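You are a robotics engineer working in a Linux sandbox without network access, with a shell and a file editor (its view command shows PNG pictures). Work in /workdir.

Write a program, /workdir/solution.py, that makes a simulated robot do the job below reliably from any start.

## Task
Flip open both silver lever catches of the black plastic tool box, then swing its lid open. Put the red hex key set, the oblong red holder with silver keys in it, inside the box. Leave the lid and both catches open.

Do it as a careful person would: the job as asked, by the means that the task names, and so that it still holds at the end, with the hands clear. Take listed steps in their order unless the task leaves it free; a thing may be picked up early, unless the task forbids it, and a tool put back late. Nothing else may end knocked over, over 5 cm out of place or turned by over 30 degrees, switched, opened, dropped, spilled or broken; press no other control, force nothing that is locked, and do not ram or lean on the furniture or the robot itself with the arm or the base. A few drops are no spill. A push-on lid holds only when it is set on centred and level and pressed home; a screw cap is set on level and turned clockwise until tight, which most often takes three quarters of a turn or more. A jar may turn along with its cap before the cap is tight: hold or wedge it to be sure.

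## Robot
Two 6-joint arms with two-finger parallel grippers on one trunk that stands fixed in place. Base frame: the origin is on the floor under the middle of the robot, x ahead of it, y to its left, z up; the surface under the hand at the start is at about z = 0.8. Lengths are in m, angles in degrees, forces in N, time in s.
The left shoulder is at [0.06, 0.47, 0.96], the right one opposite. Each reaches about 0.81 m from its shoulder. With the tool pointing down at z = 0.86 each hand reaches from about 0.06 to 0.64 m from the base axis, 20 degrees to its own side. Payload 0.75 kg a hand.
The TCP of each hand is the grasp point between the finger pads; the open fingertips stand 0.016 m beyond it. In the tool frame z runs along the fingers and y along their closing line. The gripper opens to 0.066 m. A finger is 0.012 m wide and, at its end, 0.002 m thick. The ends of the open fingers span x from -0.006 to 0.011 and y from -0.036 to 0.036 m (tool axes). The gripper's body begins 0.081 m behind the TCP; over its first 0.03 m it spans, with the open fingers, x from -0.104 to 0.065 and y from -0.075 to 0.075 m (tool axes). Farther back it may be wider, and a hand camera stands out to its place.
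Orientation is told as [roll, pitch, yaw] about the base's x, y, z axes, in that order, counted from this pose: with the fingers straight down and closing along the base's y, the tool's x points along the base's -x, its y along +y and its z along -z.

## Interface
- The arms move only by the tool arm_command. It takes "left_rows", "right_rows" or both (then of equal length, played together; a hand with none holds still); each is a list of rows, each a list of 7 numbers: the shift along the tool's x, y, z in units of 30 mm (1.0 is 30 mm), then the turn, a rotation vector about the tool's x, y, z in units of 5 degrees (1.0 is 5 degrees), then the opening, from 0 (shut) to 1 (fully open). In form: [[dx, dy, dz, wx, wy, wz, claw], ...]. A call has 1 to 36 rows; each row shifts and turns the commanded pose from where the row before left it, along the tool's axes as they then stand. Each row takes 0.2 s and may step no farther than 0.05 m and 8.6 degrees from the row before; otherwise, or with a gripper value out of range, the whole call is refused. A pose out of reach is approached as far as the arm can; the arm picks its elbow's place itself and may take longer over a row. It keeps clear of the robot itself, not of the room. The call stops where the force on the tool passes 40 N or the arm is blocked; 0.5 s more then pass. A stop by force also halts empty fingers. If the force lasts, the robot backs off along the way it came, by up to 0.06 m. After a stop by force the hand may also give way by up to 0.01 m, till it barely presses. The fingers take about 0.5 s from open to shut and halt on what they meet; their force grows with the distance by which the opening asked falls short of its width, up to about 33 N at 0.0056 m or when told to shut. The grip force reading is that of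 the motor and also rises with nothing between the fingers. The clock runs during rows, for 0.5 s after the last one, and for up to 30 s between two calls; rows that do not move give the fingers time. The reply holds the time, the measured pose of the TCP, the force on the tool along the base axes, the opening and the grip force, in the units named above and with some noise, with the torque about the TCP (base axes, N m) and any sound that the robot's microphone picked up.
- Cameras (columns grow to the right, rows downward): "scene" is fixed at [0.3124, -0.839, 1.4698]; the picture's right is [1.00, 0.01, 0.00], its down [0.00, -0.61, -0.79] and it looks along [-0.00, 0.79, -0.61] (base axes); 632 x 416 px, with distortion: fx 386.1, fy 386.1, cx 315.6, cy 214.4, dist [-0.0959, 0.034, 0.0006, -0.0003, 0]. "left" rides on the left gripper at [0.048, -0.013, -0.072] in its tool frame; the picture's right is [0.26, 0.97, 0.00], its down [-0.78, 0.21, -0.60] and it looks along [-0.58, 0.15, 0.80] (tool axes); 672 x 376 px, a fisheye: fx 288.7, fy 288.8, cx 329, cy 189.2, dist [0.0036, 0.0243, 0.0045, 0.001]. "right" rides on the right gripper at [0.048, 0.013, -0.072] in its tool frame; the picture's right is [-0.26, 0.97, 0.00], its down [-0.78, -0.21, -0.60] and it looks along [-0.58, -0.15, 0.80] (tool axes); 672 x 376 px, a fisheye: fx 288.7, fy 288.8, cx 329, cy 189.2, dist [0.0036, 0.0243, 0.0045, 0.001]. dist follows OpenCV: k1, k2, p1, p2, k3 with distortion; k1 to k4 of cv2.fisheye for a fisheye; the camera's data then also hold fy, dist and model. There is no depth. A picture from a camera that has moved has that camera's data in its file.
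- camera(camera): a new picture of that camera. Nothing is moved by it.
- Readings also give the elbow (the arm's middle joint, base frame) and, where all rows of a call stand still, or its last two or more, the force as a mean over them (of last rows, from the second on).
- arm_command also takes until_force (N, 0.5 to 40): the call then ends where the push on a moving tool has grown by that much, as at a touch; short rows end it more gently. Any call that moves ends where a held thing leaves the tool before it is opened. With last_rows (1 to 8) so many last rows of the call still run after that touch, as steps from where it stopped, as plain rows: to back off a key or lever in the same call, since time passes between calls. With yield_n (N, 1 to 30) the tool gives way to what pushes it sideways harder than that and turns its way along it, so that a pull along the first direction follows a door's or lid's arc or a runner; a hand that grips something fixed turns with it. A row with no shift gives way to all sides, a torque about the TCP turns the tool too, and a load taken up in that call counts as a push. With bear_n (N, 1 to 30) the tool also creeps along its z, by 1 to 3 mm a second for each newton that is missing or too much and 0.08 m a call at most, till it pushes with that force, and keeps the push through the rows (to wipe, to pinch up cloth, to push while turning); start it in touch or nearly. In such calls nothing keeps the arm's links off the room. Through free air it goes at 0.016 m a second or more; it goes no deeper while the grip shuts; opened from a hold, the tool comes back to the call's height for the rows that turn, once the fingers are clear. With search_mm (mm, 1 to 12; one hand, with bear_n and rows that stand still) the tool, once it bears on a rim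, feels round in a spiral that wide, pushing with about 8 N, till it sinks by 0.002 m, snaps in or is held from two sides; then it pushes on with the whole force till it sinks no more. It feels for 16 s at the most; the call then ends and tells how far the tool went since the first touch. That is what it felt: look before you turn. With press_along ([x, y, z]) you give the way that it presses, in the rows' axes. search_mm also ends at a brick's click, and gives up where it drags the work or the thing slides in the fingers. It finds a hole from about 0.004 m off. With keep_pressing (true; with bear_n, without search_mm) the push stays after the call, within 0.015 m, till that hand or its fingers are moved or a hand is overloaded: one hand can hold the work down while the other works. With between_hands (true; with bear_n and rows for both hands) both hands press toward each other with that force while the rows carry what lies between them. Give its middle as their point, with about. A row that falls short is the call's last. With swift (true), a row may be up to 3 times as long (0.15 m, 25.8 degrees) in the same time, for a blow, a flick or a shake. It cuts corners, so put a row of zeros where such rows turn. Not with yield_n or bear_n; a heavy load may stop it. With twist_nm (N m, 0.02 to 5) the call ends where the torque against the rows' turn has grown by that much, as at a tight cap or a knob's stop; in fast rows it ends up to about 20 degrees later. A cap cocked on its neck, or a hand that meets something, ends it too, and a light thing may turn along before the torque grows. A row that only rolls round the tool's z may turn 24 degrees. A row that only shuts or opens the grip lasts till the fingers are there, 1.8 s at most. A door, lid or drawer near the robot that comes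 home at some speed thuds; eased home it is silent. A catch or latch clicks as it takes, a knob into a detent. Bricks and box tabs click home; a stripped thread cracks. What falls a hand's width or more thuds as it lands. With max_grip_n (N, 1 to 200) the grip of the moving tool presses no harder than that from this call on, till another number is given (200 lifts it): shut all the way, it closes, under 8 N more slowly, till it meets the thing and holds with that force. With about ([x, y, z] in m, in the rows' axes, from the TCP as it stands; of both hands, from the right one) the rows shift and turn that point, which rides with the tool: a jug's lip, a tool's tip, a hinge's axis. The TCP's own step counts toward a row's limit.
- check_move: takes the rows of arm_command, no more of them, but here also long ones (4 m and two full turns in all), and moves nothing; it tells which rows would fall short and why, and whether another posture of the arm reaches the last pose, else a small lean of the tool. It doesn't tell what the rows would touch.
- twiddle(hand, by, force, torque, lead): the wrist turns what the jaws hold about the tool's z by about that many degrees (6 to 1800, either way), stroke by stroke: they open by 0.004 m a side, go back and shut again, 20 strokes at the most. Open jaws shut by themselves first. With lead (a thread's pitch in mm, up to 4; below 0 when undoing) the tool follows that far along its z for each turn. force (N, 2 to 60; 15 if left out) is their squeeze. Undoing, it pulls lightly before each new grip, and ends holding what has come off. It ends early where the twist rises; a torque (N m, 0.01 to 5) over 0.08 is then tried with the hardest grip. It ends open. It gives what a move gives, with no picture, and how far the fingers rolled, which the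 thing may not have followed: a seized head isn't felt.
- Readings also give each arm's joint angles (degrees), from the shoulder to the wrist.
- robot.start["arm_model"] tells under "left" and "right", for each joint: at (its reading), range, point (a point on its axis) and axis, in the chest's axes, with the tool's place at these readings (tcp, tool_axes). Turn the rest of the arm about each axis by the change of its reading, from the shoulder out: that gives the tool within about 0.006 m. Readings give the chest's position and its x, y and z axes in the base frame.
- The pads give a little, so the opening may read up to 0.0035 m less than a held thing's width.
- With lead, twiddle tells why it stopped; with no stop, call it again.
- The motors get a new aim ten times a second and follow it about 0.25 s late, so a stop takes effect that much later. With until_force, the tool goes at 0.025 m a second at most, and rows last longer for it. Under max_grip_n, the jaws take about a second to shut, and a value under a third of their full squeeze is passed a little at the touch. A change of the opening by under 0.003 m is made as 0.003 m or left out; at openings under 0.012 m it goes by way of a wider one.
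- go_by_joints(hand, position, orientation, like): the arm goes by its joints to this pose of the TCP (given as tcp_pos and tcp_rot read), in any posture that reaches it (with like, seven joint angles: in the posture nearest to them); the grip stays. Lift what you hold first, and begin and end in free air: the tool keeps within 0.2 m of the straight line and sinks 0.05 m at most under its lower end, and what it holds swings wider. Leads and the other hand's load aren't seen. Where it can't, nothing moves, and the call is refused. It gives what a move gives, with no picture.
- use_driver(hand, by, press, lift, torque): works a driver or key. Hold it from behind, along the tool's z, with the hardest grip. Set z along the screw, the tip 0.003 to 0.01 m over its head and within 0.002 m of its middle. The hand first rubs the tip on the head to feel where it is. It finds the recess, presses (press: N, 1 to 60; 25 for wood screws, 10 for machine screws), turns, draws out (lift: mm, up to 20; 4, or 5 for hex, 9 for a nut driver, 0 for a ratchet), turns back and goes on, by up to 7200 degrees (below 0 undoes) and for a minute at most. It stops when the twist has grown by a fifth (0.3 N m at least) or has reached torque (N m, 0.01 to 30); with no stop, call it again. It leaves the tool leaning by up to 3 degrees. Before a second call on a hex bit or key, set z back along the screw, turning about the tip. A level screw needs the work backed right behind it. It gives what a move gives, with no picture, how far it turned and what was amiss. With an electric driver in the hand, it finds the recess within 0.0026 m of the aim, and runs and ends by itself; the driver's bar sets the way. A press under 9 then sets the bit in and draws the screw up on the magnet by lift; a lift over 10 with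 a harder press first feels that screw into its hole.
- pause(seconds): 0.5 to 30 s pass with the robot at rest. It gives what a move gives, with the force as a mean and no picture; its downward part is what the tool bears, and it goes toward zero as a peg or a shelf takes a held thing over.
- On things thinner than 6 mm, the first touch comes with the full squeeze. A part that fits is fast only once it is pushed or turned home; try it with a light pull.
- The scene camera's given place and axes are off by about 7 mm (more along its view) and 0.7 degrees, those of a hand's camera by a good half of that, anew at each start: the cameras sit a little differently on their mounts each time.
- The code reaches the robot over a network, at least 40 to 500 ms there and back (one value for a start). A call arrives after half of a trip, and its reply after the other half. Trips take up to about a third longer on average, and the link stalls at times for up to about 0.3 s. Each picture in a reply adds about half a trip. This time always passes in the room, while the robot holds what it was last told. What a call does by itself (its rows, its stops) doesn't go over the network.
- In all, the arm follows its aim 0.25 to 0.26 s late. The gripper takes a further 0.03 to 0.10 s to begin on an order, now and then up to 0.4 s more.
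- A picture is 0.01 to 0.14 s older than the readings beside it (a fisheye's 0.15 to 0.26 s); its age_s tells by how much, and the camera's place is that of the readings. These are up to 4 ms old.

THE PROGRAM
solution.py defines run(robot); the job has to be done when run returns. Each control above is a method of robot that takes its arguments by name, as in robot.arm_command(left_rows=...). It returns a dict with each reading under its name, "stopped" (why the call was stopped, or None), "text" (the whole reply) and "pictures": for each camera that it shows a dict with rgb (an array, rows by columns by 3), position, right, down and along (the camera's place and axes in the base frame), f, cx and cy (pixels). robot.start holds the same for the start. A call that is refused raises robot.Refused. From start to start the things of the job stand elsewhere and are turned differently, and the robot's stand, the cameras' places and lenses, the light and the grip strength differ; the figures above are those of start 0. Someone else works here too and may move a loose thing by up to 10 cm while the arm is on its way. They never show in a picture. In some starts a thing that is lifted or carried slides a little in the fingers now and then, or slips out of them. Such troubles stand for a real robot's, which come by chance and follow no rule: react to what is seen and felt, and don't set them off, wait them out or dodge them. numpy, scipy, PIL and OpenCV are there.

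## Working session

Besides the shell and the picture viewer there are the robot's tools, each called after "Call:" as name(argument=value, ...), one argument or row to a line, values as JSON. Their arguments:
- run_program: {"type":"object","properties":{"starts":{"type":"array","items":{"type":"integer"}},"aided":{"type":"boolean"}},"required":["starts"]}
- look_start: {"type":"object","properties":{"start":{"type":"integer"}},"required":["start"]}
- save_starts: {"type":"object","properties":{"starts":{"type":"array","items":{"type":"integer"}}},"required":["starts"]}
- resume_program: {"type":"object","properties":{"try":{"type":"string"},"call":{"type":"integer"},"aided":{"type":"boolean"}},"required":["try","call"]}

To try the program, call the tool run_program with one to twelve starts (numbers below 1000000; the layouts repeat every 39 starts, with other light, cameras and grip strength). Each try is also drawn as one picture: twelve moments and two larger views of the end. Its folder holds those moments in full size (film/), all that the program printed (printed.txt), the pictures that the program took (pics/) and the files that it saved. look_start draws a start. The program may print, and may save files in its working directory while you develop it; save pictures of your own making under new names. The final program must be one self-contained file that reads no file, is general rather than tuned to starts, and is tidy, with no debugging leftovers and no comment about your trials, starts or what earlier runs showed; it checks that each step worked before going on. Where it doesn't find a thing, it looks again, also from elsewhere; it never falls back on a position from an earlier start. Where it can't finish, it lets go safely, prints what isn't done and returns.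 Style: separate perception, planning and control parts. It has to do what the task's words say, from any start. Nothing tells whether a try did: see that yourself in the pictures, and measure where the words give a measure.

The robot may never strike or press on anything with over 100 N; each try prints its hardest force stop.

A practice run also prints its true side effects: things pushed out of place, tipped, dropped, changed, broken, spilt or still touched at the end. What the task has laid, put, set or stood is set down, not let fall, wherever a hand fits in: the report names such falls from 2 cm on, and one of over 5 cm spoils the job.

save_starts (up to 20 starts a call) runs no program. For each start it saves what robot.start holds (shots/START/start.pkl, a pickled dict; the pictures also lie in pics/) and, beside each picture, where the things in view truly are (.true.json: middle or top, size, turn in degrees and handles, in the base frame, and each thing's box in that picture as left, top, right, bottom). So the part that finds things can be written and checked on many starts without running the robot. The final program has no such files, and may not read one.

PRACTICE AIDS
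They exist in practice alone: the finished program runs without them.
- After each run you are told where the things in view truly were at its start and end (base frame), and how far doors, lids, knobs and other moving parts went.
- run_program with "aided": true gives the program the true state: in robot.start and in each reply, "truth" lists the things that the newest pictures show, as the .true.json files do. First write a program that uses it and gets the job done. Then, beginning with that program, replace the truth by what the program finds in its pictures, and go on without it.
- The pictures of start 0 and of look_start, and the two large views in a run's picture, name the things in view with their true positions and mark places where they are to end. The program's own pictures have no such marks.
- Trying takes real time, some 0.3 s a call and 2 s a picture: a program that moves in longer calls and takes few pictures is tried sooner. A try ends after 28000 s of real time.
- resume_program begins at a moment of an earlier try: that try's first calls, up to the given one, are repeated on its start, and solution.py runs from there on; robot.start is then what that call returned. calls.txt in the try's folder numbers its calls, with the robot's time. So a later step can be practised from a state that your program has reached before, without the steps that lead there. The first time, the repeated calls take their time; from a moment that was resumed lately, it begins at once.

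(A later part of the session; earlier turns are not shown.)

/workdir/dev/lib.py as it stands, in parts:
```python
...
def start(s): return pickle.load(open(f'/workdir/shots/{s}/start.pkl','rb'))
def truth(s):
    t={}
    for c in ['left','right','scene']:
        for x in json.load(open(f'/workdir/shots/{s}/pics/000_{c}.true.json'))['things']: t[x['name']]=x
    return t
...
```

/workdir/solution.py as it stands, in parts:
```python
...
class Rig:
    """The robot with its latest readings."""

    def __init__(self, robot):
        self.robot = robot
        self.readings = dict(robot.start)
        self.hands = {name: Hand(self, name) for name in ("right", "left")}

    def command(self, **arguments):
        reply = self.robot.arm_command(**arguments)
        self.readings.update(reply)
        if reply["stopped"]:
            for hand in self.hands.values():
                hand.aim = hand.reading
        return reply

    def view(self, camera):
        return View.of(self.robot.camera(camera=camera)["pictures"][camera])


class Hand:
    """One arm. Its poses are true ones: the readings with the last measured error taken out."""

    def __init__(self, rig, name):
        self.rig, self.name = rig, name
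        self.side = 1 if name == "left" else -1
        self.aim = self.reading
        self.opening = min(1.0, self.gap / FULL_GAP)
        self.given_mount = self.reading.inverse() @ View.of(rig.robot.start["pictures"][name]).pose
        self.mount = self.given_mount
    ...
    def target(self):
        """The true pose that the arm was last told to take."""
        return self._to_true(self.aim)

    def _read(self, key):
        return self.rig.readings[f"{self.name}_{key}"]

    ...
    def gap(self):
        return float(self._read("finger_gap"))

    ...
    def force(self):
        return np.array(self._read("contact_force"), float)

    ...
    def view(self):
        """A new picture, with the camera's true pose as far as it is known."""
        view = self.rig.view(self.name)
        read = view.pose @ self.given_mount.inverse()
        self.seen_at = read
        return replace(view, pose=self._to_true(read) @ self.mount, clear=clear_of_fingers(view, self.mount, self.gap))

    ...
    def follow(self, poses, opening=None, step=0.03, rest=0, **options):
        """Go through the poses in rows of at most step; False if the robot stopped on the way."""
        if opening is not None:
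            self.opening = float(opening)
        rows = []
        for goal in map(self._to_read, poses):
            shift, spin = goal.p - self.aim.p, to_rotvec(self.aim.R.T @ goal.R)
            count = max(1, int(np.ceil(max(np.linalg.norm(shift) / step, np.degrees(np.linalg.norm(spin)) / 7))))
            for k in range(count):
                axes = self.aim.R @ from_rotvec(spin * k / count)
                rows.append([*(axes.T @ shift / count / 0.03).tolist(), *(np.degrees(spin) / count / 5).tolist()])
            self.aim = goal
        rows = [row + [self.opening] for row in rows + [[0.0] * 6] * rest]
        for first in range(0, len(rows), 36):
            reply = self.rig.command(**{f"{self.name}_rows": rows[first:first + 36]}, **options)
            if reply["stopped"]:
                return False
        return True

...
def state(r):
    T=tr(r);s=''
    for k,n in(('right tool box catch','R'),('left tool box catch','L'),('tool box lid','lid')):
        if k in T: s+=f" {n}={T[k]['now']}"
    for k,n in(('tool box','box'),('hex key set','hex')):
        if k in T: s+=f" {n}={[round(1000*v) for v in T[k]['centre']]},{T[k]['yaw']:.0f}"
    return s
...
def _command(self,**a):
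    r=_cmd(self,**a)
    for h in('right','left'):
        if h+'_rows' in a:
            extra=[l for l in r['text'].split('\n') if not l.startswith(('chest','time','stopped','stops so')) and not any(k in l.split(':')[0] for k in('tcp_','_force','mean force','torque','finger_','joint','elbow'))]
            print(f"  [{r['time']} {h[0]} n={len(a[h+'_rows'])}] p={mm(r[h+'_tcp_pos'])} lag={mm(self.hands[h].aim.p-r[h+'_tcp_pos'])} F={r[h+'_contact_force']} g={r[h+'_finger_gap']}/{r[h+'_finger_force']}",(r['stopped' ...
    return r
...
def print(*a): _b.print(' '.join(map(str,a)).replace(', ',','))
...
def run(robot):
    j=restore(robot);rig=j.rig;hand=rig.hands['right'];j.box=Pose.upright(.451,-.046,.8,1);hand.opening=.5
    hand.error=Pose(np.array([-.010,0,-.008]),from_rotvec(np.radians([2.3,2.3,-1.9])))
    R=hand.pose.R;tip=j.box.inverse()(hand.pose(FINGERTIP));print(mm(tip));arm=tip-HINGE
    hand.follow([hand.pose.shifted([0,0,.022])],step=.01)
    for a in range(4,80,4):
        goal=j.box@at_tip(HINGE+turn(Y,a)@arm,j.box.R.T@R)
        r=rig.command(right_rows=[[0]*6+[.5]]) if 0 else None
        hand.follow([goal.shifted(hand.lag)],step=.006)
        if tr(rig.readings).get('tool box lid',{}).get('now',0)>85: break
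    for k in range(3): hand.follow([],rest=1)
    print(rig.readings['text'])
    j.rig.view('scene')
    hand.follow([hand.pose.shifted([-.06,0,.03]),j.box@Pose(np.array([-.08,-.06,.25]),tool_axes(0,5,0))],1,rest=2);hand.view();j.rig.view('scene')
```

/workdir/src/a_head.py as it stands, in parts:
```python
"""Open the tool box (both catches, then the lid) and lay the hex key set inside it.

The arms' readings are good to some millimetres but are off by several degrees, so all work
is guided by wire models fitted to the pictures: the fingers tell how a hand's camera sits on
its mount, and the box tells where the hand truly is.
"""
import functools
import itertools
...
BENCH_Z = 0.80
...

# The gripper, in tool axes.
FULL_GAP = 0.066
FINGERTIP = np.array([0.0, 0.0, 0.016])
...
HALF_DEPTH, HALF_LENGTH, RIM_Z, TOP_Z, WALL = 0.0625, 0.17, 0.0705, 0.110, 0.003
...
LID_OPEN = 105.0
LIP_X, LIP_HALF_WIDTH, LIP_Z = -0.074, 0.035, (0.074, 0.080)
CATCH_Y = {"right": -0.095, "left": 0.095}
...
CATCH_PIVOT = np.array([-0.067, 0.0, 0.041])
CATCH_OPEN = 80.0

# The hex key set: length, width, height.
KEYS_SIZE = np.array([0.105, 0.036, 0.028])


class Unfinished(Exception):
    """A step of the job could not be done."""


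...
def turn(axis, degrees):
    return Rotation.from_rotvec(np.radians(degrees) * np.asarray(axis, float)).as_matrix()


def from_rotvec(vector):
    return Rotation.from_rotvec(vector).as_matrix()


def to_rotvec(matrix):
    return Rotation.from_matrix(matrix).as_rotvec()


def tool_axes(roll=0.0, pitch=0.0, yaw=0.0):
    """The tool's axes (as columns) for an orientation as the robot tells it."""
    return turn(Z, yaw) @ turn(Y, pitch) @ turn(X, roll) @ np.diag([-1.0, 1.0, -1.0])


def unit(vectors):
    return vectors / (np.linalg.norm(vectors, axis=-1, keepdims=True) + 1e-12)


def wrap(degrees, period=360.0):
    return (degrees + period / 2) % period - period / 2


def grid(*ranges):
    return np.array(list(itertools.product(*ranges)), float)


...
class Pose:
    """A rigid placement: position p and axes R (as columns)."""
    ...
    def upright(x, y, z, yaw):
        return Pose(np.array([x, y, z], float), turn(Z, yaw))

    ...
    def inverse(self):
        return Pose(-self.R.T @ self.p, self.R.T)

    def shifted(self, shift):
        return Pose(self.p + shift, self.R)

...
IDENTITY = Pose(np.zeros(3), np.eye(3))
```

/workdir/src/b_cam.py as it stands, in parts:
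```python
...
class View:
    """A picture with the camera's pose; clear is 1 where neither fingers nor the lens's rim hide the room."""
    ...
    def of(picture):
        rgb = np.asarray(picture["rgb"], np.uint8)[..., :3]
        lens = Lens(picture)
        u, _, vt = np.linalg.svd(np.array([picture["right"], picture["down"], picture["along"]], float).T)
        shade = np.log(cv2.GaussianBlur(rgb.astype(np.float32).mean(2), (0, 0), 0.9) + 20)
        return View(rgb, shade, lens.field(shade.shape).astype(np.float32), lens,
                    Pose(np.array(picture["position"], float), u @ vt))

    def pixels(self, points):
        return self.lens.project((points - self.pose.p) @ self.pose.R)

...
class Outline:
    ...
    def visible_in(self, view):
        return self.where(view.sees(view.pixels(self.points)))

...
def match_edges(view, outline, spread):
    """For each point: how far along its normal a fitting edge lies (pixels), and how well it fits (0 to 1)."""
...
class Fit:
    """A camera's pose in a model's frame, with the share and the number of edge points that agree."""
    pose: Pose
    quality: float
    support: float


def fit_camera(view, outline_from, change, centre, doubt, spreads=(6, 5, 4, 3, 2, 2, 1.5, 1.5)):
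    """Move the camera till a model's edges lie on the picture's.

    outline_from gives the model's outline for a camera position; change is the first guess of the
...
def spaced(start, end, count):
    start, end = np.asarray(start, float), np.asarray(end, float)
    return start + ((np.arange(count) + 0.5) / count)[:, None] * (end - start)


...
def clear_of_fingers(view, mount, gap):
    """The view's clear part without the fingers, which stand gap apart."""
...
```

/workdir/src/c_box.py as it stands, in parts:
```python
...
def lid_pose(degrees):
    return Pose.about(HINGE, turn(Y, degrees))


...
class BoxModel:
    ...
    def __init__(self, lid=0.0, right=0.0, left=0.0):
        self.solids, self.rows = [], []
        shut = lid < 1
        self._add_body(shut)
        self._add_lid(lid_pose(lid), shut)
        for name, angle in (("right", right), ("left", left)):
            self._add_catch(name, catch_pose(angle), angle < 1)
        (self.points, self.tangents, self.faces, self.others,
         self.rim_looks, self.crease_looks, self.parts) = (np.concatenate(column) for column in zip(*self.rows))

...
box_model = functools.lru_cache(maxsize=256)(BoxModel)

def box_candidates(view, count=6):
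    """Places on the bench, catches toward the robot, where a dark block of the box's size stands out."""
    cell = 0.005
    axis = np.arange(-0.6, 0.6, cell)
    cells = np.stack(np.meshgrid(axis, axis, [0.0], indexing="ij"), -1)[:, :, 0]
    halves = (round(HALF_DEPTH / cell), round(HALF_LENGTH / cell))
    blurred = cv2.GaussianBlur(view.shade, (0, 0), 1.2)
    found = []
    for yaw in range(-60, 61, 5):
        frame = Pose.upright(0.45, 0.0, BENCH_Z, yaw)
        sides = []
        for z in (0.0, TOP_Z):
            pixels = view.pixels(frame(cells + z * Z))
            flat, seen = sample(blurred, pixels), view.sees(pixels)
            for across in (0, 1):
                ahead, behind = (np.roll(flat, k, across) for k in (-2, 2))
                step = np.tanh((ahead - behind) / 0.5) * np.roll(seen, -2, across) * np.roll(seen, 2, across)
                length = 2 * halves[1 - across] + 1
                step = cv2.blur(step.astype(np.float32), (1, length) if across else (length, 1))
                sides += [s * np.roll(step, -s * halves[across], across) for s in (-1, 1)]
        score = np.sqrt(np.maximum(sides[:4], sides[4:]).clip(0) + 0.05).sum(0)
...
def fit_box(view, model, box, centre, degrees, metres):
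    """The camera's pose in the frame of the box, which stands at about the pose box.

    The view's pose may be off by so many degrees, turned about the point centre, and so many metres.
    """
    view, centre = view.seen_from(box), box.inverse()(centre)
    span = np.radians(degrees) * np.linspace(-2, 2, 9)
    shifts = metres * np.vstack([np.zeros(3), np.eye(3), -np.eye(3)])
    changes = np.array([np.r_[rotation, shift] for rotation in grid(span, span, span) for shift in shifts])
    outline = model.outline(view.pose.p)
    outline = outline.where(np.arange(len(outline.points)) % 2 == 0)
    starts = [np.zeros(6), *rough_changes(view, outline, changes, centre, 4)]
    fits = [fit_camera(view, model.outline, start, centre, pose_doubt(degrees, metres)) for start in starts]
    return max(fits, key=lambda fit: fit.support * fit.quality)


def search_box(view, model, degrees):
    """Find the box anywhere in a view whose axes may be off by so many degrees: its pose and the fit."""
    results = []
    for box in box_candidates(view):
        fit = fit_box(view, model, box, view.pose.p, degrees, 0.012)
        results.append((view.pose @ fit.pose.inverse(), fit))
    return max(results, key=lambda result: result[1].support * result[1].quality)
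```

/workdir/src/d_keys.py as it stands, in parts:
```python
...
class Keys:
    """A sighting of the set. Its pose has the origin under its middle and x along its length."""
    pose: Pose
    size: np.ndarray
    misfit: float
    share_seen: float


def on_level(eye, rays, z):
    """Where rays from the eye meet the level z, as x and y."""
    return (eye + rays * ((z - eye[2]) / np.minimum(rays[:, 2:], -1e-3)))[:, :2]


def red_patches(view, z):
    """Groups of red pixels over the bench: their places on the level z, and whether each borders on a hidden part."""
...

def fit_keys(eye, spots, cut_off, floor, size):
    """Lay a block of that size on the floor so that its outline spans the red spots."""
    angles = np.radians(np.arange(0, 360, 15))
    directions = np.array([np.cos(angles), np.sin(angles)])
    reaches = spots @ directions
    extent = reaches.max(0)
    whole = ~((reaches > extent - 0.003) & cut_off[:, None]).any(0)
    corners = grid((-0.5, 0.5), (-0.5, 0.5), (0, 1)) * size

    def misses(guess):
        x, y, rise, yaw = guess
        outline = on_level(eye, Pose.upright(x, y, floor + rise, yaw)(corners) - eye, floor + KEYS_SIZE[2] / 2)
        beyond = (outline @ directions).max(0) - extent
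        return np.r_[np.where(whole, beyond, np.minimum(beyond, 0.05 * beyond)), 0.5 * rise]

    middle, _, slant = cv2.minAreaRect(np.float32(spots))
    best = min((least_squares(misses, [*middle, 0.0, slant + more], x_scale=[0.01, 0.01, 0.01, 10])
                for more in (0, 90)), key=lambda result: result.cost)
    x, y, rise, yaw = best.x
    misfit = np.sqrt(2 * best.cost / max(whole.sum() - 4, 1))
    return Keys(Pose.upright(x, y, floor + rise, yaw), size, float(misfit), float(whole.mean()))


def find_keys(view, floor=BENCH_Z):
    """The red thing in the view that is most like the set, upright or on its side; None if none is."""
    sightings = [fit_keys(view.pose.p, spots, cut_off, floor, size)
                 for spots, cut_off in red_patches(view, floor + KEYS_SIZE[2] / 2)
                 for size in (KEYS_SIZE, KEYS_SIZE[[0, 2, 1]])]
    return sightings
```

View /workdir/view/a.png

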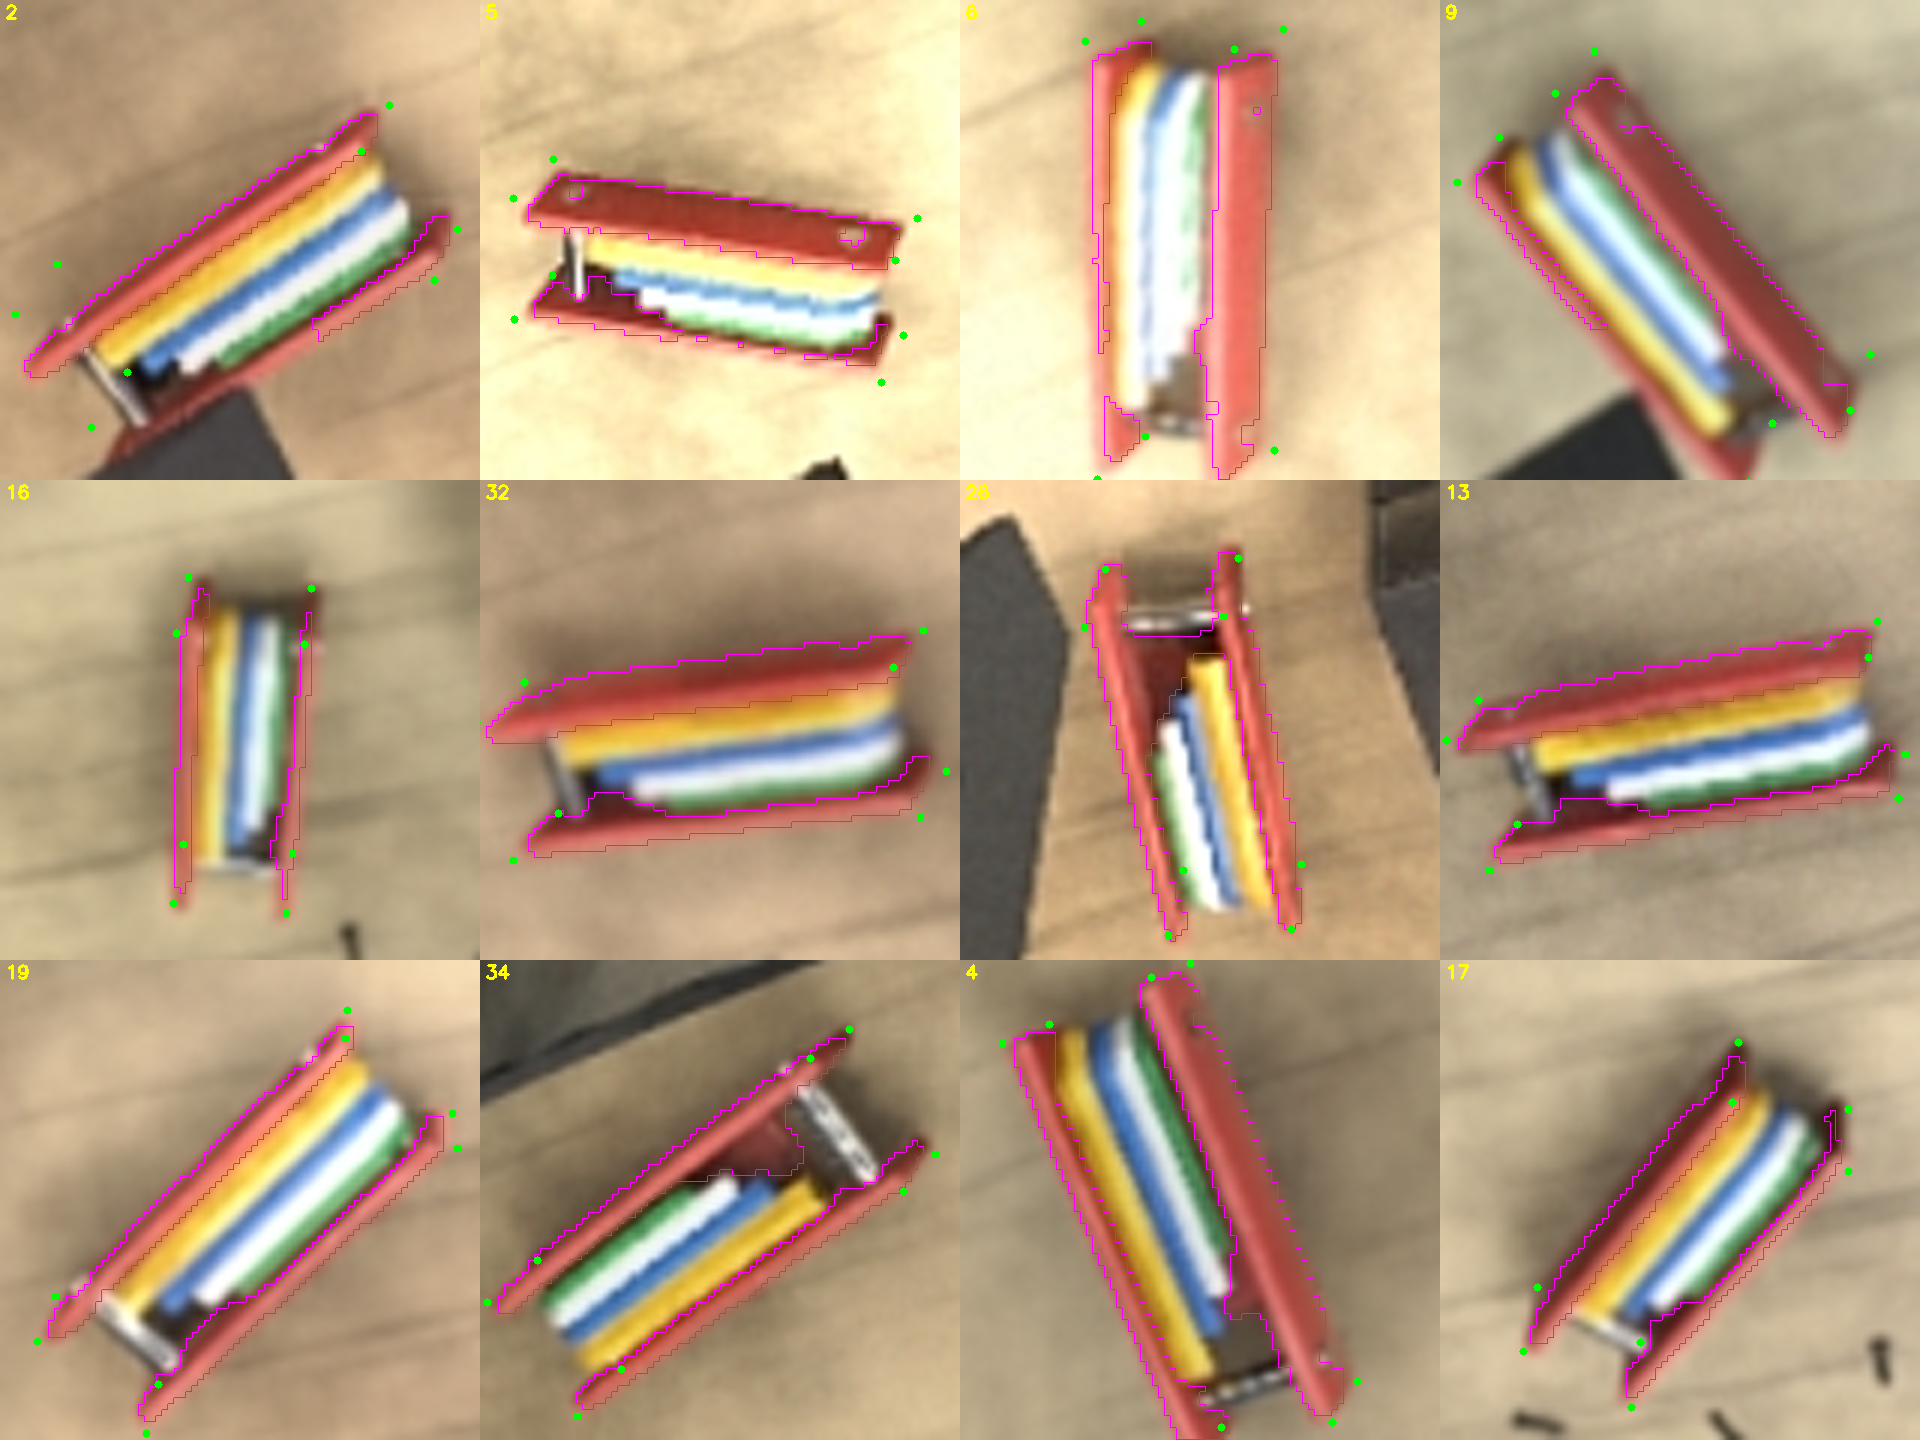

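```bash
cd /workdir; python3 - <<'E'
s=open('src/a_head.py').read()
s=s.replace('''class Unfinished(Exception):
    """A step of the job could not be done."""''','''class Setback(Exception):
    """A step went wrong; the hands withdraw and the job goes on from what is then seen."""''')
s=s.replace('''# The hex key set: length, width, height.
KEYS_SIZE = np.array([0.105, 0.036, 0.028])''','''HANDLE_Z, FLOOR_Z = 0.144, 0.004

# The hex key set's red holder: length, width, height.
KEYS_SIZE = np.array([0.102, 0.033, 0.027])''').replace("CATCH_OPEN = 80.0\n\nHANDLE","CATCH_OPEN = 80.0\nHANDLE")
s=s.replace('''# The gripper, in tool axes.
''','''# The arms; the gripper is told in tool axes.
SIDE = {"right": -1, "left": 1}
SHOULDER, WRIST_REACH, WRIST_BEHIND_TCP = np.array([0.06, 0.47, 0.96]), 0.58, 0.20
''')
open('src/a_head.py','w').write(s)

s=open('src/d_keys.py').read()
s=s[:s.index('def find_keys')]+'''def find_keys(view, floor):
    """The red thing in the view that is most like the set, or None."""
    sightings = [fit_keys(view.pose.p, spots, cut_off, floor)
                 for spots, cut_off in red_patches(view, floor + KEYS_SIZE[2] / 2)]
    likely = [keys for keys in sightings if keys.share_seen > 0.4
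              and keys.misfit < 0.003 + 3 * np.linalg.norm(keys.pose.p - view.pose.p) / view.lens.focal[0]]
    return min(likely, key=lambda keys: keys.misfit, default=None)
'''
s=s.replace("    size: np.ndarray\n","").replace("floor, size):","floor):").replace("Lay a block of that size on","Lay a block of the set's size on").replace("* size\n","* KEYS_SIZE\n").replace("yaw), size, float","yaw), float").replace("Keys(Pose.upright(x, y, floor + rise, yaw), float","Keys(Pose.upright(x, y, floor, yaw), float").replace("x, y, rise, yaw = best.x","x, y, _, yaw = best.x").replace("0.5 * rise]","1.5 * rise]")
open('src/d_keys.py','w').write(s)

s=open('src/c_box.py').read()
s=s.replace('''def box_candidates(view, count=6):
    """Places on the bench, catches toward the robot, where a dark block of the box's size stands out."""''','''def box_candidates(view, height, count=5):
    """Places on the bench, catches toward the robot, where a dark block of the box's plan and this height stands out."""''').replace("for z in (0.0, TOP_Z):\n            pixels","for z in (0.0, height):\n            pixels")
s=s.replace('''        shut = lid < 1
''','''        shut = lid < 1
        self.height = TOP_Z if shut else RIM_Z
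''')
s=s[:s.index('def search_box')]+'''def search_box(view, model, degrees, guesses=()):
    """Find the box anywhere in a view whose axes may be off by so many degrees."""
    return max((fit_box(view, model, box, view.pose.p, degrees, 0.012)
                for box in [*guesses, *box_candidates(view, model.height)]), key=lambda fit: fit.merit)


def catch_angle(view, name):
    """The angle at which the named catch best matches a view whose pose is told in the box's frame."""
    def agreement(angle):
        outline = box_model(**{name: angle}).outline(view.pose.p, [name]).visible_in(view)
        return match_edges(view, outline, 2.0)[1].sum() / (len(outline.points) + 10) if len(outline.points) else 0.0

    return max(range(0, int(CATCH_OPEN) + 1, 10), key=agreement)
'''
s=s.replace("key=lambda fit: fit.support * fit.quality)","key=lambda fit: fit.merit)")
open('src/c_box.py','w').write(s)
s=open('src/b_cam.py').read()
s=s.replace('''    support: float
''','''    support: float

    @property
    def merit(self):
        return self.quality * self.support
''')
open('src/b_cam.py','w').write(s)
E
cat > src/e_plan.py <<'E'


# ======================================================================================
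# Planning: poses of the tool, in the box's frame unless told otherwise
# ======================================================================================

def with_tip_at(point, axes):
    return Pose(np.asarray(point, float) - axes @ FINGERTIP, axes)


def backed_off(pose, distance):
    return pose.shifted(-distance * pose.R[:, 2])


def rest_pose(side):
    """Where a hand waits, in the base frame."""
    return Pose(np.array([0.30, side * 0.33, 1.07]), tool_axes())


def overview_pose(side):
    """The hand's camera has the whole box and both catches in sight."""
    return Pose(np.array([-0.125, side * 0.06, 0.23]), tool_axes(pitch=10))


def handle_grip(side):
    """The bow handle between the pads, the hand leaning to its own shoulder with its camera underneath."""
    along = unit(np.array([0.28, -side * 0.64, -0.72]))
    closing = side * unit(np.cross(Y, along))
    return Pose(np.array([0.0, side * 0.02, HANDLE_Z]), np.stack([np.cross(closing, along), closing, along], 1))


PINCH_ARM = np.array([-0.0725, 0.0, 0.0745]) - CATCH_PIVOT


def catch_pinch(name, angle=0.0, lead=0.0):
    """The catch's free end between the pads, or aimed past it by lead so that the soft arm pulls it open."""
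    onward = np.cross(-Y, turn(-Y, angle + 5) @ unit(PINCH_ARM))
    tip = CATCH_PIVOT + CATCH_Y[name] * Y + turn(-Y, angle) @ PINCH_ARM + lead * onward
    return with_tip_at(tip, tool_axes(pitch=-18 - min(angle + 450 * lead, 37)))


def pinch_angle(tip):
    """The catch's angle as told by the place of the fingertips that pinch it."""
    arm = tip - CATCH_PIVOT
    return float(np.degrees(np.arctan2(-arm[0], arm[2]) - np.arctan2(-PINCH_ARM[0], PINCH_ARM[2])))


def lid_hook(angle):
    """The fingertips under the lid's lip; they creep inward as it rises, so that it cannot slide off them."""
    tip = [-HALF_DEPTH - 0.004 + 0.014 * np.clip(angle / 40, 0, 1), 0.0, LIP_Z[0] - 0.007]
    return with_tip_at(lid_pose(angle)(tip), tool_axes(pitch=-60))


def gripper_hull():
    """Points all over the open gripper, in tool axes."""
    fingers = [[x, side * (FULL_GAP / 2 + 0.002 + 0.3 * back), FINGERTIP[2] - back]
               for back in np.linspace(0, 0.09, 7) for x in (-0.006 - 0.17 * back, 0.008 + 0.25 * back)
               for side in (-1, 1)]
    body = grid(np.linspace(-0.104, 0.065, 9), np.linspace(-0.075, 0.075, 7), (-0.081, -0.111))
    mount = grid(np.linspace(-0.13, 0.065, 9), (-0.035, 0.0, 0.035), (-0.14, -0.17))
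    return np.vstack([fingers, body, mount])


def clearance(points, solids):
    """The least distance from the points to the solids; below zero where one is entered."""
    distances = []
    for pose, low, high in solids:
        local = pose.inverse()(points)
        beyond = np.maximum(low - local, local - high)
        distances.append(np.linalg.norm(beyond.clip(0), axis=1) + beyond.max(1).clip(max=0))
    return float(np.min(distances))


def overreach(pose, side):
    """How far the wrist would be beyond easy reach at this pose, told in the base frame."""
    return max(0.0, np.linalg.norm(backed_off(pose, WRIST_BEHIND_TCP).p - SHOULDER * [1, side, 1]) - WRIST_REACH)


@dataclass(frozen=True)
class Grasp:
    """A way to take the set across its width: the tool's turn from the set's heading, its tilt and lean, its offset."""
    half_turns: int
    tilt: float
    lean: float
    offset: float

    def on(self, keys):
        """The tool's pose on a set that lies at this pose."""
        heading = Pose(keys.p, turn(Z, keys.yaw + 180 * self.half_turns))
        return heading @ with_tip_at([self.offset, 0.0, 0.009], tool_axes(self.lean, self.tilt))

    def inside_box(self):
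        """The tool's pose with the set lying lengthwise on the box's floor."""
        return replace(self, half_turns=0, lean=0.0).on(Pose.upright(0.0, -0.075, FLOOR_Z, 90))


def choose_grasp(keys, box, model):
    """The plainest grasp for the right hand that keeps clear of the box and within the arm's range."""
    hull = gripper_hull()

    def cost(grasp):
        pose = grasp.on(keys)
        room = min(clearance(box.inverse()(pose.shifted(rise * Z)(hull)), model.solids) for rise in (0.0, 0.04))
        return (max(0.0, 0.022 - room) + overreach(pose.shifted(0.06 * Z), SIDE["right"])
                + 2e-4 * (abs(grasp.tilt) + 2 * abs(grasp.lean)) + 0.2 * abs(grasp.offset)
                + 2e-5 * abs(wrap(keys.yaw + 180 * grasp.half_turns - 45)))

    return min((Grasp(*choice) for choice in itertools.product((0, 1), (0, -15, 10), (0, -10, 10), (0, -0.012, 0.012))
                if abs(wrap(keys.yaw + 180 * choice[0] - 35)) < 115), key=cost)


def search_poses():
    """Poses of the right hand, in the base frame, from which its camera covers the bench within its reach."""
    return [Pose(np.array([x, y, 1.06]), tool_axes(pitch=20))
            for x, y in ((0.36, -0.37), (0.44, -0.46), (0.44, -0.28), (0.30, -0.52), (0.32, -0.15))]
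E
cat > src/f_ctl.py <<'E'


# ======================================================================================
# Control: the hands
# ======================================================================================

class Rig:
    """The robot with its latest readings."""

    def __init__(self, robot):
        self.robot = robot
        self.readings = dict(robot.start)
        self.hands = {name: Hand(self, name) for name in SIDE}

    def command(self, **arguments):
        reply = self.robot.arm_command(**arguments)
        self.readings.update(reply)
        if reply["stopped"]:
            for hand in self.hands.values():
                hand.aim = hand.reading
            raise Setback(reply["stopped"])

    def view(self, camera):
        return View.of(self.robot.camera(camera=camera)["pictures"][camera])


class Hand:
    """One arm. Its poses are true ones: the readings with the last measured error taken out."""

    def __init__(self, rig, name):
        self.rig, self.name, self.side = rig, name, SIDE[name]
        self.aim = self.reading
        self.opening = min(1.0, self.gap / FULL_GAP)
        self.first_view = View.of(rig.robot.start["pictures"][name])
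        self.given_mount = self.reading.inverse() @ self.first_view.pose
        self.mount = self.given_mount
        self.error = IDENTITY

    def _read(self, key):
        return self.rig.readings[f"{self.name}_{key}"]

    def _to_true(self, read):
        return Pose(read.p + self.error.p, self.error.R @ read.R)

    def _to_read(self, true):
        return Pose(true.p - self.error.p, self.error.R.T @ true.R)

    @property
    def reading(self):
        return Pose(np.array(self._read("tcp_pos"), float), tool_axes(*self._read("tcp_rot")))

    @property
    def gap(self):
        return float(self._read("finger_gap"))

    @property
    def force(self):
        return np.array(self._read("contact_force"), float)

    @property
    def pose(self):
        return self._to_true(self.reading)

    @property
    def target(self):
        """The true pose that the arm was last told to take."""
        return self._to_true(self.aim)

    def view(self):
        """A new picture, with the camera's true pose as far as it is known."""
        view = self.rig.view(self.name)
        return replace(view, pose=self.pose @ self.mount, clear=clear_of_fingers(view, self.mount, self.gap))

    def correct(self, true):
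        """Take in that the hand, as it stands, is truly at this pose."""
        self.error = Pose(true.p - self.reading.p, true.R @ self.reading.R.T)

    def follow(self, poses, opening=None, step=0.03, rest=0):
        """Aim at one pose after the other, in rows of at most step, then stand still for some rows."""
        if opening is not None:
            self.opening = float(opening)
        rows = []
        for goal in map(self._to_read, poses):
            shift, spin = goal.p - self.aim.p, to_rotvec(self.aim.R.T @ goal.R)
            count = max(1, int(np.ceil(max(np.linalg.norm(shift) / step, np.degrees(np.linalg.norm(spin)) / 7))))
            for k in range(count):
                axes = self.aim.R @ from_rotvec(spin * k / count)
                rows.append([*(axes.T @ shift / count / 0.03).tolist(), *(np.degrees(spin) / count / 5).tolist()])
            self.aim = goal
        rows = [row + [self.opening] for row in rows + [[0.0] * 6] * rest]
        for first in range(0, len(rows), 36):
            self.rig.command(**{f"{self.name}_rows": rows[first:first + 36]})

    def push(self, shift):
        """Move the aim on, whether the hand follows or only presses harder."""
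        self.follow([self.target.shifted(shift)], step=0.008)

    def creep(self, goal, step=0.012, rest=0):
        """Go to the goal, aiming beyond it by as much as the soft arm now trails its aim."""
        self.follow([goal.shifted(np.clip(self.aim.p - self.reading.p, -0.035, 0.035))], step=step, rest=rest)

    def settle(self, goal, tolerance, tries=4):
        """Creep up to the goal till it is met within the tolerance, which may differ along x, y and z."""
        for _ in range(tries):
            if (abs(goal.p - self.pose.p) < tolerance).all():
                return
            self.creep(goal, rest=1)

    def relax(self):
        """Stop pressing on anything."""
        self.follow([self.pose], step=0.012)

    def set_gap(self, gap):
        self.follow([], gap / FULL_GAP, rest=3)

    def holds(self, least, most):
        return self.opening == 0 and least < self.gap < most
E
cat > src/g_job.py <<'E'


# ======================================================================================
# Control: looking at the work
# ======================================================================================

class Lookout:
    """Keeps track of the box and the key set, and of the hands' errors on the way."""

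    def __init__(self, rig):
        self.rig = rig
        self.box = None
        self.angles = {"lid": 0, "right": 0, "left": 0}
        self.aligned = set()

    @property
    def model(self):
        return box_model(**self.angles)

    def calibrate(self, hand):
        """Measure how the hand's camera sits, from its own open fingers seen against the bench."""
        views = [hand.first_view]
        for x, y, pitch in ((0.36, 0.36, 20), (0.40, 0.44, 25), (0.38, 0.30, 30)):
            hand.follow([rest_pose(hand.side), Pose(np.array([x, hand.side * y, 1.02]), tool_axes(pitch=pitch))], 1, rest=2)
            views.append(hand.view())
            fit = fit_mount(views, hand.given_mount)
            if fit.quality > 0.6:
                break
        if fit.quality > 0.4:
            hand.mount = fit.pose
        hand.follow([rest_pose(hand.side)])

    def _take_in(self, hand, fit):
        """The box stands upright on the bench: so a fit tells its place and heading, and the hand's height and tilt.

        Only at a hand's first sight of the box is a difference in heading put down to the hand.
        """
        in_box = fit.pose @ hand.mount.inverse()
        yaw = (hand.pose @ in_box.inverse()).yaw
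        if hand.name not in self.aligned and self.box is not None and abs(yaw - self.box.yaw) < 8:
            yaw = self.box.yaw
        self.aligned.add(hand.name)
        x, y, _ = hand.pose.p - turn(Z, yaw) @ in_box.p
        self.box = Pose.upright(x, y, BENCH_Z, yaw)
        hand.correct(self.box @ in_box)

    def check(self, hand, degrees, metres):
        """Look at the box from where the hand is; both are expected where they are thought to be, within these doubts."""
        fit = fit_box(hand.view(), self.model, self.box, hand.pose.p, degrees, metres)
        if fit.quality < 0.33:
            raise Setback("the box is not seen where it was")
        self._take_in(hand, fit)

    def _stations(self):
        """Places over which to look for the box: where it was, where the scene camera sees it, along the bench."""
        if self.box is not None:
            yield self.box
        view = self.rig.view("scene")
        fit = search_box(view, self.model, 0.7)
        if fit.quality > 0.4:
            box = view.pose @ fit.pose.inverse()
            self.box = Pose.upright(*on_level(view.pose.p, [box.p - view.pose.p] * np.ones((1, 3)), BENCH_Z)[0], BENCH_Z, box.yaw)
            yield self.box
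        for x, y in ((0.45, -0.10), (0.42, 0.05), (0.48, -0.25)):
            yield Pose.upright(x, y, BENCH_Z, 0)

    def survey(self, hand):
        """Find the box and read the angles of its lid and catches; the view is returned."""
        for station in self._stations():
            hand.follow([station @ overview_pose(hand.side)], 1, rest=2)
            view = hand.view()
            degrees = 1.5 if hand.name in self.aligned else 3.0
            lids = (0, LID_OPEN) if min(self.angles["right"], self.angles["left"]) > 0 else (0,)
            fits = {lid: search_box(view, box_model(**{**self.angles, "lid": lid}), degrees, [station]) for lid in lids}
            lid = max(fits, key=lambda angle: fits[angle].merit)
            if fits[lid].quality > 0.38:
                self._take_in(hand, fits[lid])
                in_box = replace(view, pose=fits[lid].pose)
                self.angles = {"lid": lid, **{name: catch_angle(in_box, name) for name in CATCH_Y}}
                return replace(view, pose=hand.pose @ hand.mount)
        raise Setback("the box is not found")

    def keys_in_box(self, view):
        keys = find_keys(replace(view, clear=view.clear * self._opening_in(view)), BENCH_Z + FLOOR_Z)
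        return keys is not None

    def _opening_in(self, view):
        """1 where the view looks into the open box."""
        corners = [[s * HALF_DEPTH, t * HALF_LENGTH, RIM_Z] for s, t in ((-1, -1), (-1, 1), (1, 1), (1, -1))]
        rim = np.vstack([spaced(a, b, 20) for a, b in zip(corners, corners[1:] + corners[:1])])
        return cv2.fillPoly(np.zeros_like(view.clear), [np.int32(view.pixels(self.box(rim)))], 1)

    def search_keys(self, hand):
        for pose in search_poses():
            hand.follow([pose], 1, rest=2)
            keys = find_keys(hand.view(), BENCH_Z)
            if keys is not None:
                return keys.pose
        keys = find_keys(self.rig.view("scene"), BENCH_Z)
        if keys is None:
            raise Setback("the hex key set is not found")
        return keys.pose


# ======================================================================================
# Control: the steps of the job
# ======================================================================================

class Job:
    def __init__(self, robot):
        self.rig = Rig(robot)
        self.right, self.left = self.rig.hands["right"], self.rig.hands["left"]
        self.lookout = Lookout(self.rig)

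    @property
    def box(self):
        return self.lookout.box

    def prepare(self):
        for hand in (self.left, self.right):
            self.lookout.calibrate(hand)

    def hold_box(self, hand):
        """Take the handle and bear down on it, since the box is too light to stay put by itself."""
        grip = handle_grip(hand.side)
        hand.follow([self.box @ backed_off(grip, 0.11).shifted(0.02 * Z), self.box @ backed_off(grip, 0.08)], 1, rest=2)
        self.lookout.check(hand, 2.0, 0.006)
        hand.creep(self.box @ backed_off(grip, 0.02), step=0.02)
        hand.settle(self.box @ grip, 0.004)
        hand.set_gap(0)
        if not hand.holds(0.006, 0.018):
            raise Setback("the handle is not between the fingers")
        hand.relax()
        hand.push(-0.022 * Z)
        for _ in range(5):
            if hand.force[2] > 22:
                break
            hand.push(-0.008 * Z)
        hand.push(0.003 * self.box.R[:, 0])

    def let_go_of_box(self, hand):
        hand.relax()
        hand.set_gap(0.026)
        hand.follow([backed_off(hand.pose, 0.05).shifted(0.02 * Z)], step=0.015)

    def open_catch(self, name):
        hand, holder = (self.right, self.left) if name == "right" else (self.left, self.right)
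        if "left" not in self.lookout.aligned:
            self.right.follow([rest_pose(self.right.side)])
            self.lookout.survey(self.left)
        hand.follow([rest_pose(hand.side)])
        self.hold_box(holder)
        self.pinch_catch(hand, name)
        self.swing_catch(hand, holder, name)
        hand.relax()
        hand.set_gap(0.056)
        hand.follow([hand.pose.shifted(self.box.R @ [-0.02, 0, 0.07]), rest_pose(hand.side)], 1)
        self.let_go_of_box(holder)
        self.lookout.angles[name] = CATCH_OPEN

    def pinch_catch(self, hand, name):
        pinch = catch_pinch(name, self.lookout.angles[name])
        hand.follow([self.box @ pinch.shifted([-0.06, hand.side * 0.08, 0.07]), self.box @ pinch.shifted([-0.035, 0, 0.04])], 1, rest=2)
        self.lookout.check(hand, 2.0, 0.008)
        hand.creep(self.box @ pinch.shifted([-0.010, 0, 0.012]), rest=2)
        self.lookout.check(hand, 1.5, 0.004)
        hand.settle(self.box @ pinch, [0.002, 0.006, 0.003])
        hand.set_gap(0)
        if not hand.holds(0.031, 0.039):
            raise Setback(f"the {name} catch is not between the fingers")

    def swing_catch(self, hand, holder, name):
        """Pull along the catch's arc, harder while it sticks; the holder leans against the pull as the box creeps."""
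        anchor, lead, before = holder.pose.p, 0.010, -np.inf
        for _ in range(30):
            drift = (holder.pose.p - anchor) * [1, 1, 0]
            box = self.box.shifted(drift)
            angle = pinch_angle(box.inverse()(hand.pose(FINGERTIP)))
            if min(angle, before) > CATCH_OPEN - 8:
                return
            if angle < before + 3:
                lead += 0.004
            elif angle > before + 12:
                lead = max(0.016, lead - 0.012)
            if lead > 0.055 or not hand.holds(0.031, 0.039):
                break
            if np.linalg.norm(drift) > 0.002 and np.linalg.norm(holder.force) < 34:
                holder.push(-drift)
            hand.follow([box @ catch_pinch(name, min(angle, CATCH_OPEN - 5), lead)], step=0.006)
            before = angle
        raise Setback(f"the {name} catch did not swing open")

    def open_lid(self):
        hand, under_lip = self.right, lid_hook(-3)
        hand.follow([self.box @ under_lip.shifted([-0.05, 0, 0.05])], 1, rest=2)
        self.lookout.check(hand, 2.0, 0.008)
        hand.settle(self.box @ under_lip.shifted([-0.025, 0, 0]), 0.004)
        self.lookout.check(hand, 1.5, 0.004)
        hand.set_gap(0.033)
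        hand.settle(self.box @ under_lip, [0.002, 0.008, 0.003])
        for _ in range(6):
            if hand.pose.p[2] > (self.box @ lid_hook(2)).p[2]:
                break
            hand.push(0.008 * Z)
        for angle in np.arange(8, LID_OPEN - 6, 6):
            hand.creep(self.box @ lid_hook(angle), step=0.007)
        hand.follow([hand.pose.shifted(self.box.R @ [-0.08, 0, 0.02])])
        self.lookout.angles["lid"] = LID_OPEN

    def stow_keys(self):
        hand = self.right
        grasp, taken_at = self.pick_keys(hand)
        try:
            self.lay_keys_in_box(hand, grasp)
        except Setback:
            if hand.holds(0.022, 0.040):
                self.put_back(hand, taken_at)
            raise

    def pick_keys(self, hand):
        """Close in on the set, looking again at each height, and take it; the grasp and the tool's pose are returned."""
        keys = self.lookout.search_keys(hand)
        rises = [0.13, 0.055]
        for _ in range(6):
            grasp = choose_grasp(keys, self.box, self.lookout.model)
            if rises[0] > 0.1:
                hand.follow([grasp.on(keys).shifted(0.22 * Z), grasp.on(keys).shifted(rises[0] * Z)], 1, rest=2)
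            else:
                hand.creep(grasp.on(keys).shifted(rises[0] * Z), step=0.02, rest=2)
            sighting = find_keys(hand.view(), BENCH_Z)
            if sighting is None:
                raise Setback("the hex key set is not seen where it was")
            heading = keys.yaw + wrap(sighting.pose.yaw - keys.yaw, 180)
            far_off = np.linalg.norm(sighting.pose.p - keys.p) > 0.4 * rises[0] or abs(heading - keys.yaw) > 15
            keys = Pose.upright(*sighting.pose.p, heading)
            rises = [0.13, 0.055] if far_off else rises[1:]
            if not rises:
                break
        else:
            raise Setback("the hex key set does not keep its place")
        goal = grasp.on(keys)
        hand.settle(goal.shifted(0.032 * Z), [0.004, 0.004, 0.008], tries=3)
        hand.settle(goal, [0.006, 0.006, 0.003], tries=2)
        hand.set_gap(0)
        if not hand.holds(0.022, 0.040):
            raise Setback("the hex key set is not between the fingers")
        return grasp, hand.pose

    def lay_keys_in_box(self, hand, grasp):
        place = grasp.inside_box()
        above = place.shifted(0.115 * Z)
        height = BENCH_Z + above.p[2]
        beside = self.box @ Pose(above.p * [1, 0, 1] - (HALF_LENGTH + 0.10) * Y, above.R)
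        hand.follow([Pose(np.r_[hand.pose.p[:2], height + 0.02], hand.pose.R)], step=0.02)
        hand.follow([Pose(beside.p + 0.02 * Z, hand.pose.R), beside.shifted(0.02 * Z)], rest=2)
        self.lookout.check(hand, 2.0, 0.008)
        hand.creep(self.box @ above, step=0.02, rest=2)
        self.lookout.check(hand, 1.5, 0.005)
        hand.settle(self.box @ above.shifted(-0.025 * Z), [0.004, 0.008, 0.008], tries=3)
        hand.creep(self.box @ place.shifted(0.02 * Z))
        hand.creep(self.box @ place.shifted(-0.008 * Z), step=0.007, rest=1)
        hand.set_gap(0.048)
        hand.relax()
        hand.follow([hand.pose.shifted(0.04 * Z), hand.pose.shifted(0.14 * Z)], step=0.02)

    def put_back(self, hand, taken_at):
        height = BENCH_Z + 0.17
        hand.follow([Pose(np.r_[hand.pose.p[:2], height], hand.pose.R), Pose(np.r_[taken_at.p[:2], height], taken_at.R)])
        hand.creep(taken_at.shifted(0.03 * Z), step=0.02)
        hand.creep(taken_at.shifted(-0.005 * Z), step=0.007, rest=1)

    def withdraw(self):
        """Let go of everything and bring both hands to rest."""
        for hand in (self.right, self.left):
            rest = rest_pose(hand.side)
            if np.linalg.norm(hand.pose.p - rest.p) < 0.03:
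                continue
            if hand.opening == 0:
                hand.relax()
                hand.set_gap(min(hand.gap + 0.014, FULL_GAP))
            if hand.pose.p[2] < BENCH_Z + 0.20:
                clear = backed_off(hand.pose, 0.04)
                hand.follow([clear, Pose(np.r_[clear.p[:2], max(clear.p[2], BENCH_Z + 0.20)], clear.R)], step=0.02)
            hand.follow([rest], 1)

    def steps_left(self):
        """Look at the box; what is still to do is returned in its order, as pairs of a name and a step."""
        view = self.lookout.survey(self.right)
        angles = self.lookout.angles
        steps = [(f"open the {name} catch", functools.partial(self.open_catch, name))
                 for name in CATCH_Y if angles[name] < CATCH_OPEN - 15]
        if angles["lid"] < LID_OPEN:
            steps.append(("open the lid", self.open_lid))
        if angles["lid"] < LID_OPEN or not self.lookout.keys_in_box(view):
            steps.append(("put the hex key set in the box", self.stow_keys))
        return steps


def run(robot):
    job = Job(robot)
    job.prepare()
    tries = collections.Counter()
    for _ in range(14):
        try:
            steps = job.steps_left()
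            if not steps:
                break
            name, step = steps[0]
            tries[name] += 1
            if tries[name] > 3:
                break
            print("step:", name)
            step()
        except Setback as setback:
            print("setback:", setback)
        job.withdraw()
    job.withdraw()
    print("left:", [name for name, _ in steps])
E
sed -i 's/^import functools/import collections\nimport functools/' src/a_head.py
cat > dev/dbg.py <<'E'


import pickle as _pk, builtins as _b, atexit as _ae
_LOG=[];_T={}
def _p(*a): _b.print(' '.join(map(str,a)).replace(', ',','))
def _rpy(R): return Rotation.from_matrix(R@np.diag([-1.,1,-1])).as_euler('xyz',degrees=True).round().astype(int).tolist()
def mm(v): return (np.asarray(v)*1000).round().astype(int).tolist()
def _note(r):
    for x in r.get('truth',[]) or []:
        if 'size' in x or 'now' in x: _T[x['name']]=x
def state():
    T=_T;s=''
    for k,n in(('right tool box catch','R'),('left tool box catch','L'),('tool box lid','lid')):
        if k in T: s+=f" {n}={T[k]['now']:.0f}"
    for k,n in(('tool box','box'),('hex key set','hex')):
        if k in T: s+=f" {n}={mm(T[k]['centre'])},{T[k]['yaw']:.0f}"
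    return s
_cmd=Rig.command
def _command(self,**a):
    h='right' if 'right_rows' in a else 'left';aim=self.hands[h].aim
    try: _cmd(self,**a)
    finally:
        r=self.readings;_note(r)
        extra=[l for l in r['text'].split('\n') if not l.startswith(('chest','time','stopped','stops so')) and not any(k in l.split(':')[0] for k in('tcp_','_force','mean force','torque','finger_','joint','elbow'))]
        _p(f" [{r['time']} {h[0]}{len(a[h+'_rows'])}] p={mm(r[h+'_tcp_pos'])} lag={mm(aim.p-r[h+'_tcp_pos'])} F={np.round(r[h+'_contact_force']).astype(int).tolist()} g={r[h+'_finger_gap']*1000:.1f}"+state(),*['!!'+e[:130] for e in extra])
Rig.command=_command
def _view(self,camera):
    r=self.robot.camera(camera=camera);_note(r);v=View.of(r['pictures'][camera]);self.last=r['pictures'][camera];return v
Rig.view=_view
_hv=Hand.view
import sys as _sys
def _hview(self):
    v=_hv(self);f=_sys._getframe(1);lk=_LK[0]
    _LOG.append(dict(pic={k:x for k,x in self.rig.last.items()},hand=self.name,pose=(self.pose.p,self.pose.R),read=(self.reading.p,self.reading.R),mount=(self.mount.p,self.mount.R),given=(self.given_mount.p,self.given_mount.R),gap=self.gap,truth=dict(_T),box=lk.box and(lk.box.p,lk.box.R),angles=dict(lk.angles),
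        by=f.f_code.co_name,step=f.f_back.f_code.co_name,doubt=(f.f_locals.get('degrees'),f.f_locals.get('metres')),time=self.rig.readings['time']))
    return v
Hand.view=_hview
_LK=[None];_li=Lookout.__init__
def _linit(self,rig): _li(self,rig);_LK[0]=self;_note(rig.robot.start)
Lookout.__init__=_linit
_ti=Lookout._take_in
def _take(self,hand,fit):
    _ti(self,hand,fit)
    _p('look',len(_LOG)-1,_LOG[-1]['step'],hand.name[0],round(fit.quality,2),round(fit.support),'box',mm(self.box.p[:2]),round(self.box.yaw,1),'errz',mm(hand.error.p[2]),np.degrees(to_rotvec(hand.error.R)).round(1).tolist(),'tip',mm(self.box.inverse()(hand.pose(FINGERTIP))),_rpy(self.box.R.T@hand.pose.R))
Lookout._take_in=_take
_sv=Lookout.survey
def _survey(self,hand):
    v=_sv(self,hand);_p('survey',self.angles,'true',state());return v
Lookout.survey=_survey
_fm=fit_mount
def fit_mount(v,n):
    f=_fm(v,n);_p('mount',mm(f.pose.p-n.p),round(f.quality,2));return f
_fk=find_keys
def find_keys(v,fl):
    k=_fk(v,fl);_p('keys',len(_LOG)-1,k and(mm(k.pose.p),round(k.pose.yaw),round(k.misfit*1000,1),round(k.share_seen,2)));return k
_cg=choose_grasp
def choose_grasp(*a):
    g=_cg(*a);_p(g);return g
_run=run
def run(robot):
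    try: _run(robot)
    finally:
        for e in _LOG: e['pic']['rgb']=cv2.imencode('.png',np.asarray(e['pic']['rgb']))[1]
        _pk.dump(_LOG,open('looks.pkl','wb'));_b.print('.\n'*1300)
E
cat > dev/mk.sh <<'E'
#!/bin/bash
cd /workdir; if [ "$1" = final ]; then cat src/[a-g]_*.py > solution.py; else cat src/[a-g]_*.py dev/dbg.py > solution.py; fi; python3 -c "import ast;ast.parse(open('solution.py').read())"
E
chmod +x dev/mk.sh; sed -i "s/_b.print('.\\\\n'\*1300)/_b.print(' '*3000)/" dev/dbg.py; tail -3 dev/dbg.py; dev/mk.sh; cd dev; python3 - <<'E'
from lib import *
for s in (-1,1): print(handle_grip(s).R.round(2), overreach(Pose.upright(.5,-.1,.8,0)@handle_grip(s),s),overreach(Pose.upright(.5,-.1,.8,0)@backed_off(handle_grip(s),.11).shifted(.02*Z),s),overreach(Pose.upright(.5,-.1,.8,0)@overview_pose(s),s),overreach(Pose.upright(.5,-.05,.8,0)@overview_pose(s),s))
m=box_model(105,80,80);H=gripper_hull()
for s in range(39):
    T=truth(s);h=T['hex key set'];b=T['tool box']['centre'];box=Pose.upright(b[0],b[1],.8,0);k=Pose.upright(*h['centre'][:2],.8,h['yaw'])
    t=time.time();g=choose_grasp(k,box,m);c=clearance(box.inverse()(g.on(k)(H)),m.solids)
    if c<.03 or g.tilt or g.lean: print(s,g,round(c,3),round(time.time()-t,2),overreach(box@g.inside_box().shifted(.115*Z),-1))
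E
```

```text
    finally:
        for e in _LOG: e['pic']['rgb']=cv2.imencode('.png',np.asarray(e['pic']['rgb']))[1]
        _pk.dump(_LOG,open('looks.pkl','wb'));_b.print(' '*3000)
[[-0.23  0.93  0.28]
 [ 0.77 -0.    0.64]
 [ 0.59  0.36 -0.72]] 0.0 0.0 0.0 0.0
[[-0.23 -0.93  0.28]
 [-0.77  0.   -0.64]
 [ 0.59 -0.36 -0.72]] 0.005053866795590611 0.0 0.09355718945786262 0.05653694902210904
14 Grasp(half_turns=1, tilt=-15, lean=0, offset=0) 0.023 0.01 0.0
15 Grasp(half_turns=1, tilt=0, lean=0, offset=-0.012) 0.025 0.01 0.0
17 Grasp(half_turns=1, tilt=0, lean=0, offset=0) 0.025 0.03 0.008626367061483342
18 Grasp(half_turns=0, tilt=-15, lean=0, offset=0) 0.024 0.01 0.0
25 Grasp(half_turns=0, tilt=0, lean=-10, offset=0) 0.024 0.03 0.0
26 Grasp(half_turns=1, tilt=0, lean=10, offset=0) 0.026 0.02 0.0
30 Grasp(half_turns=1, tilt=0, lean=0, offset=0) 0.026 0.01 0.0
```

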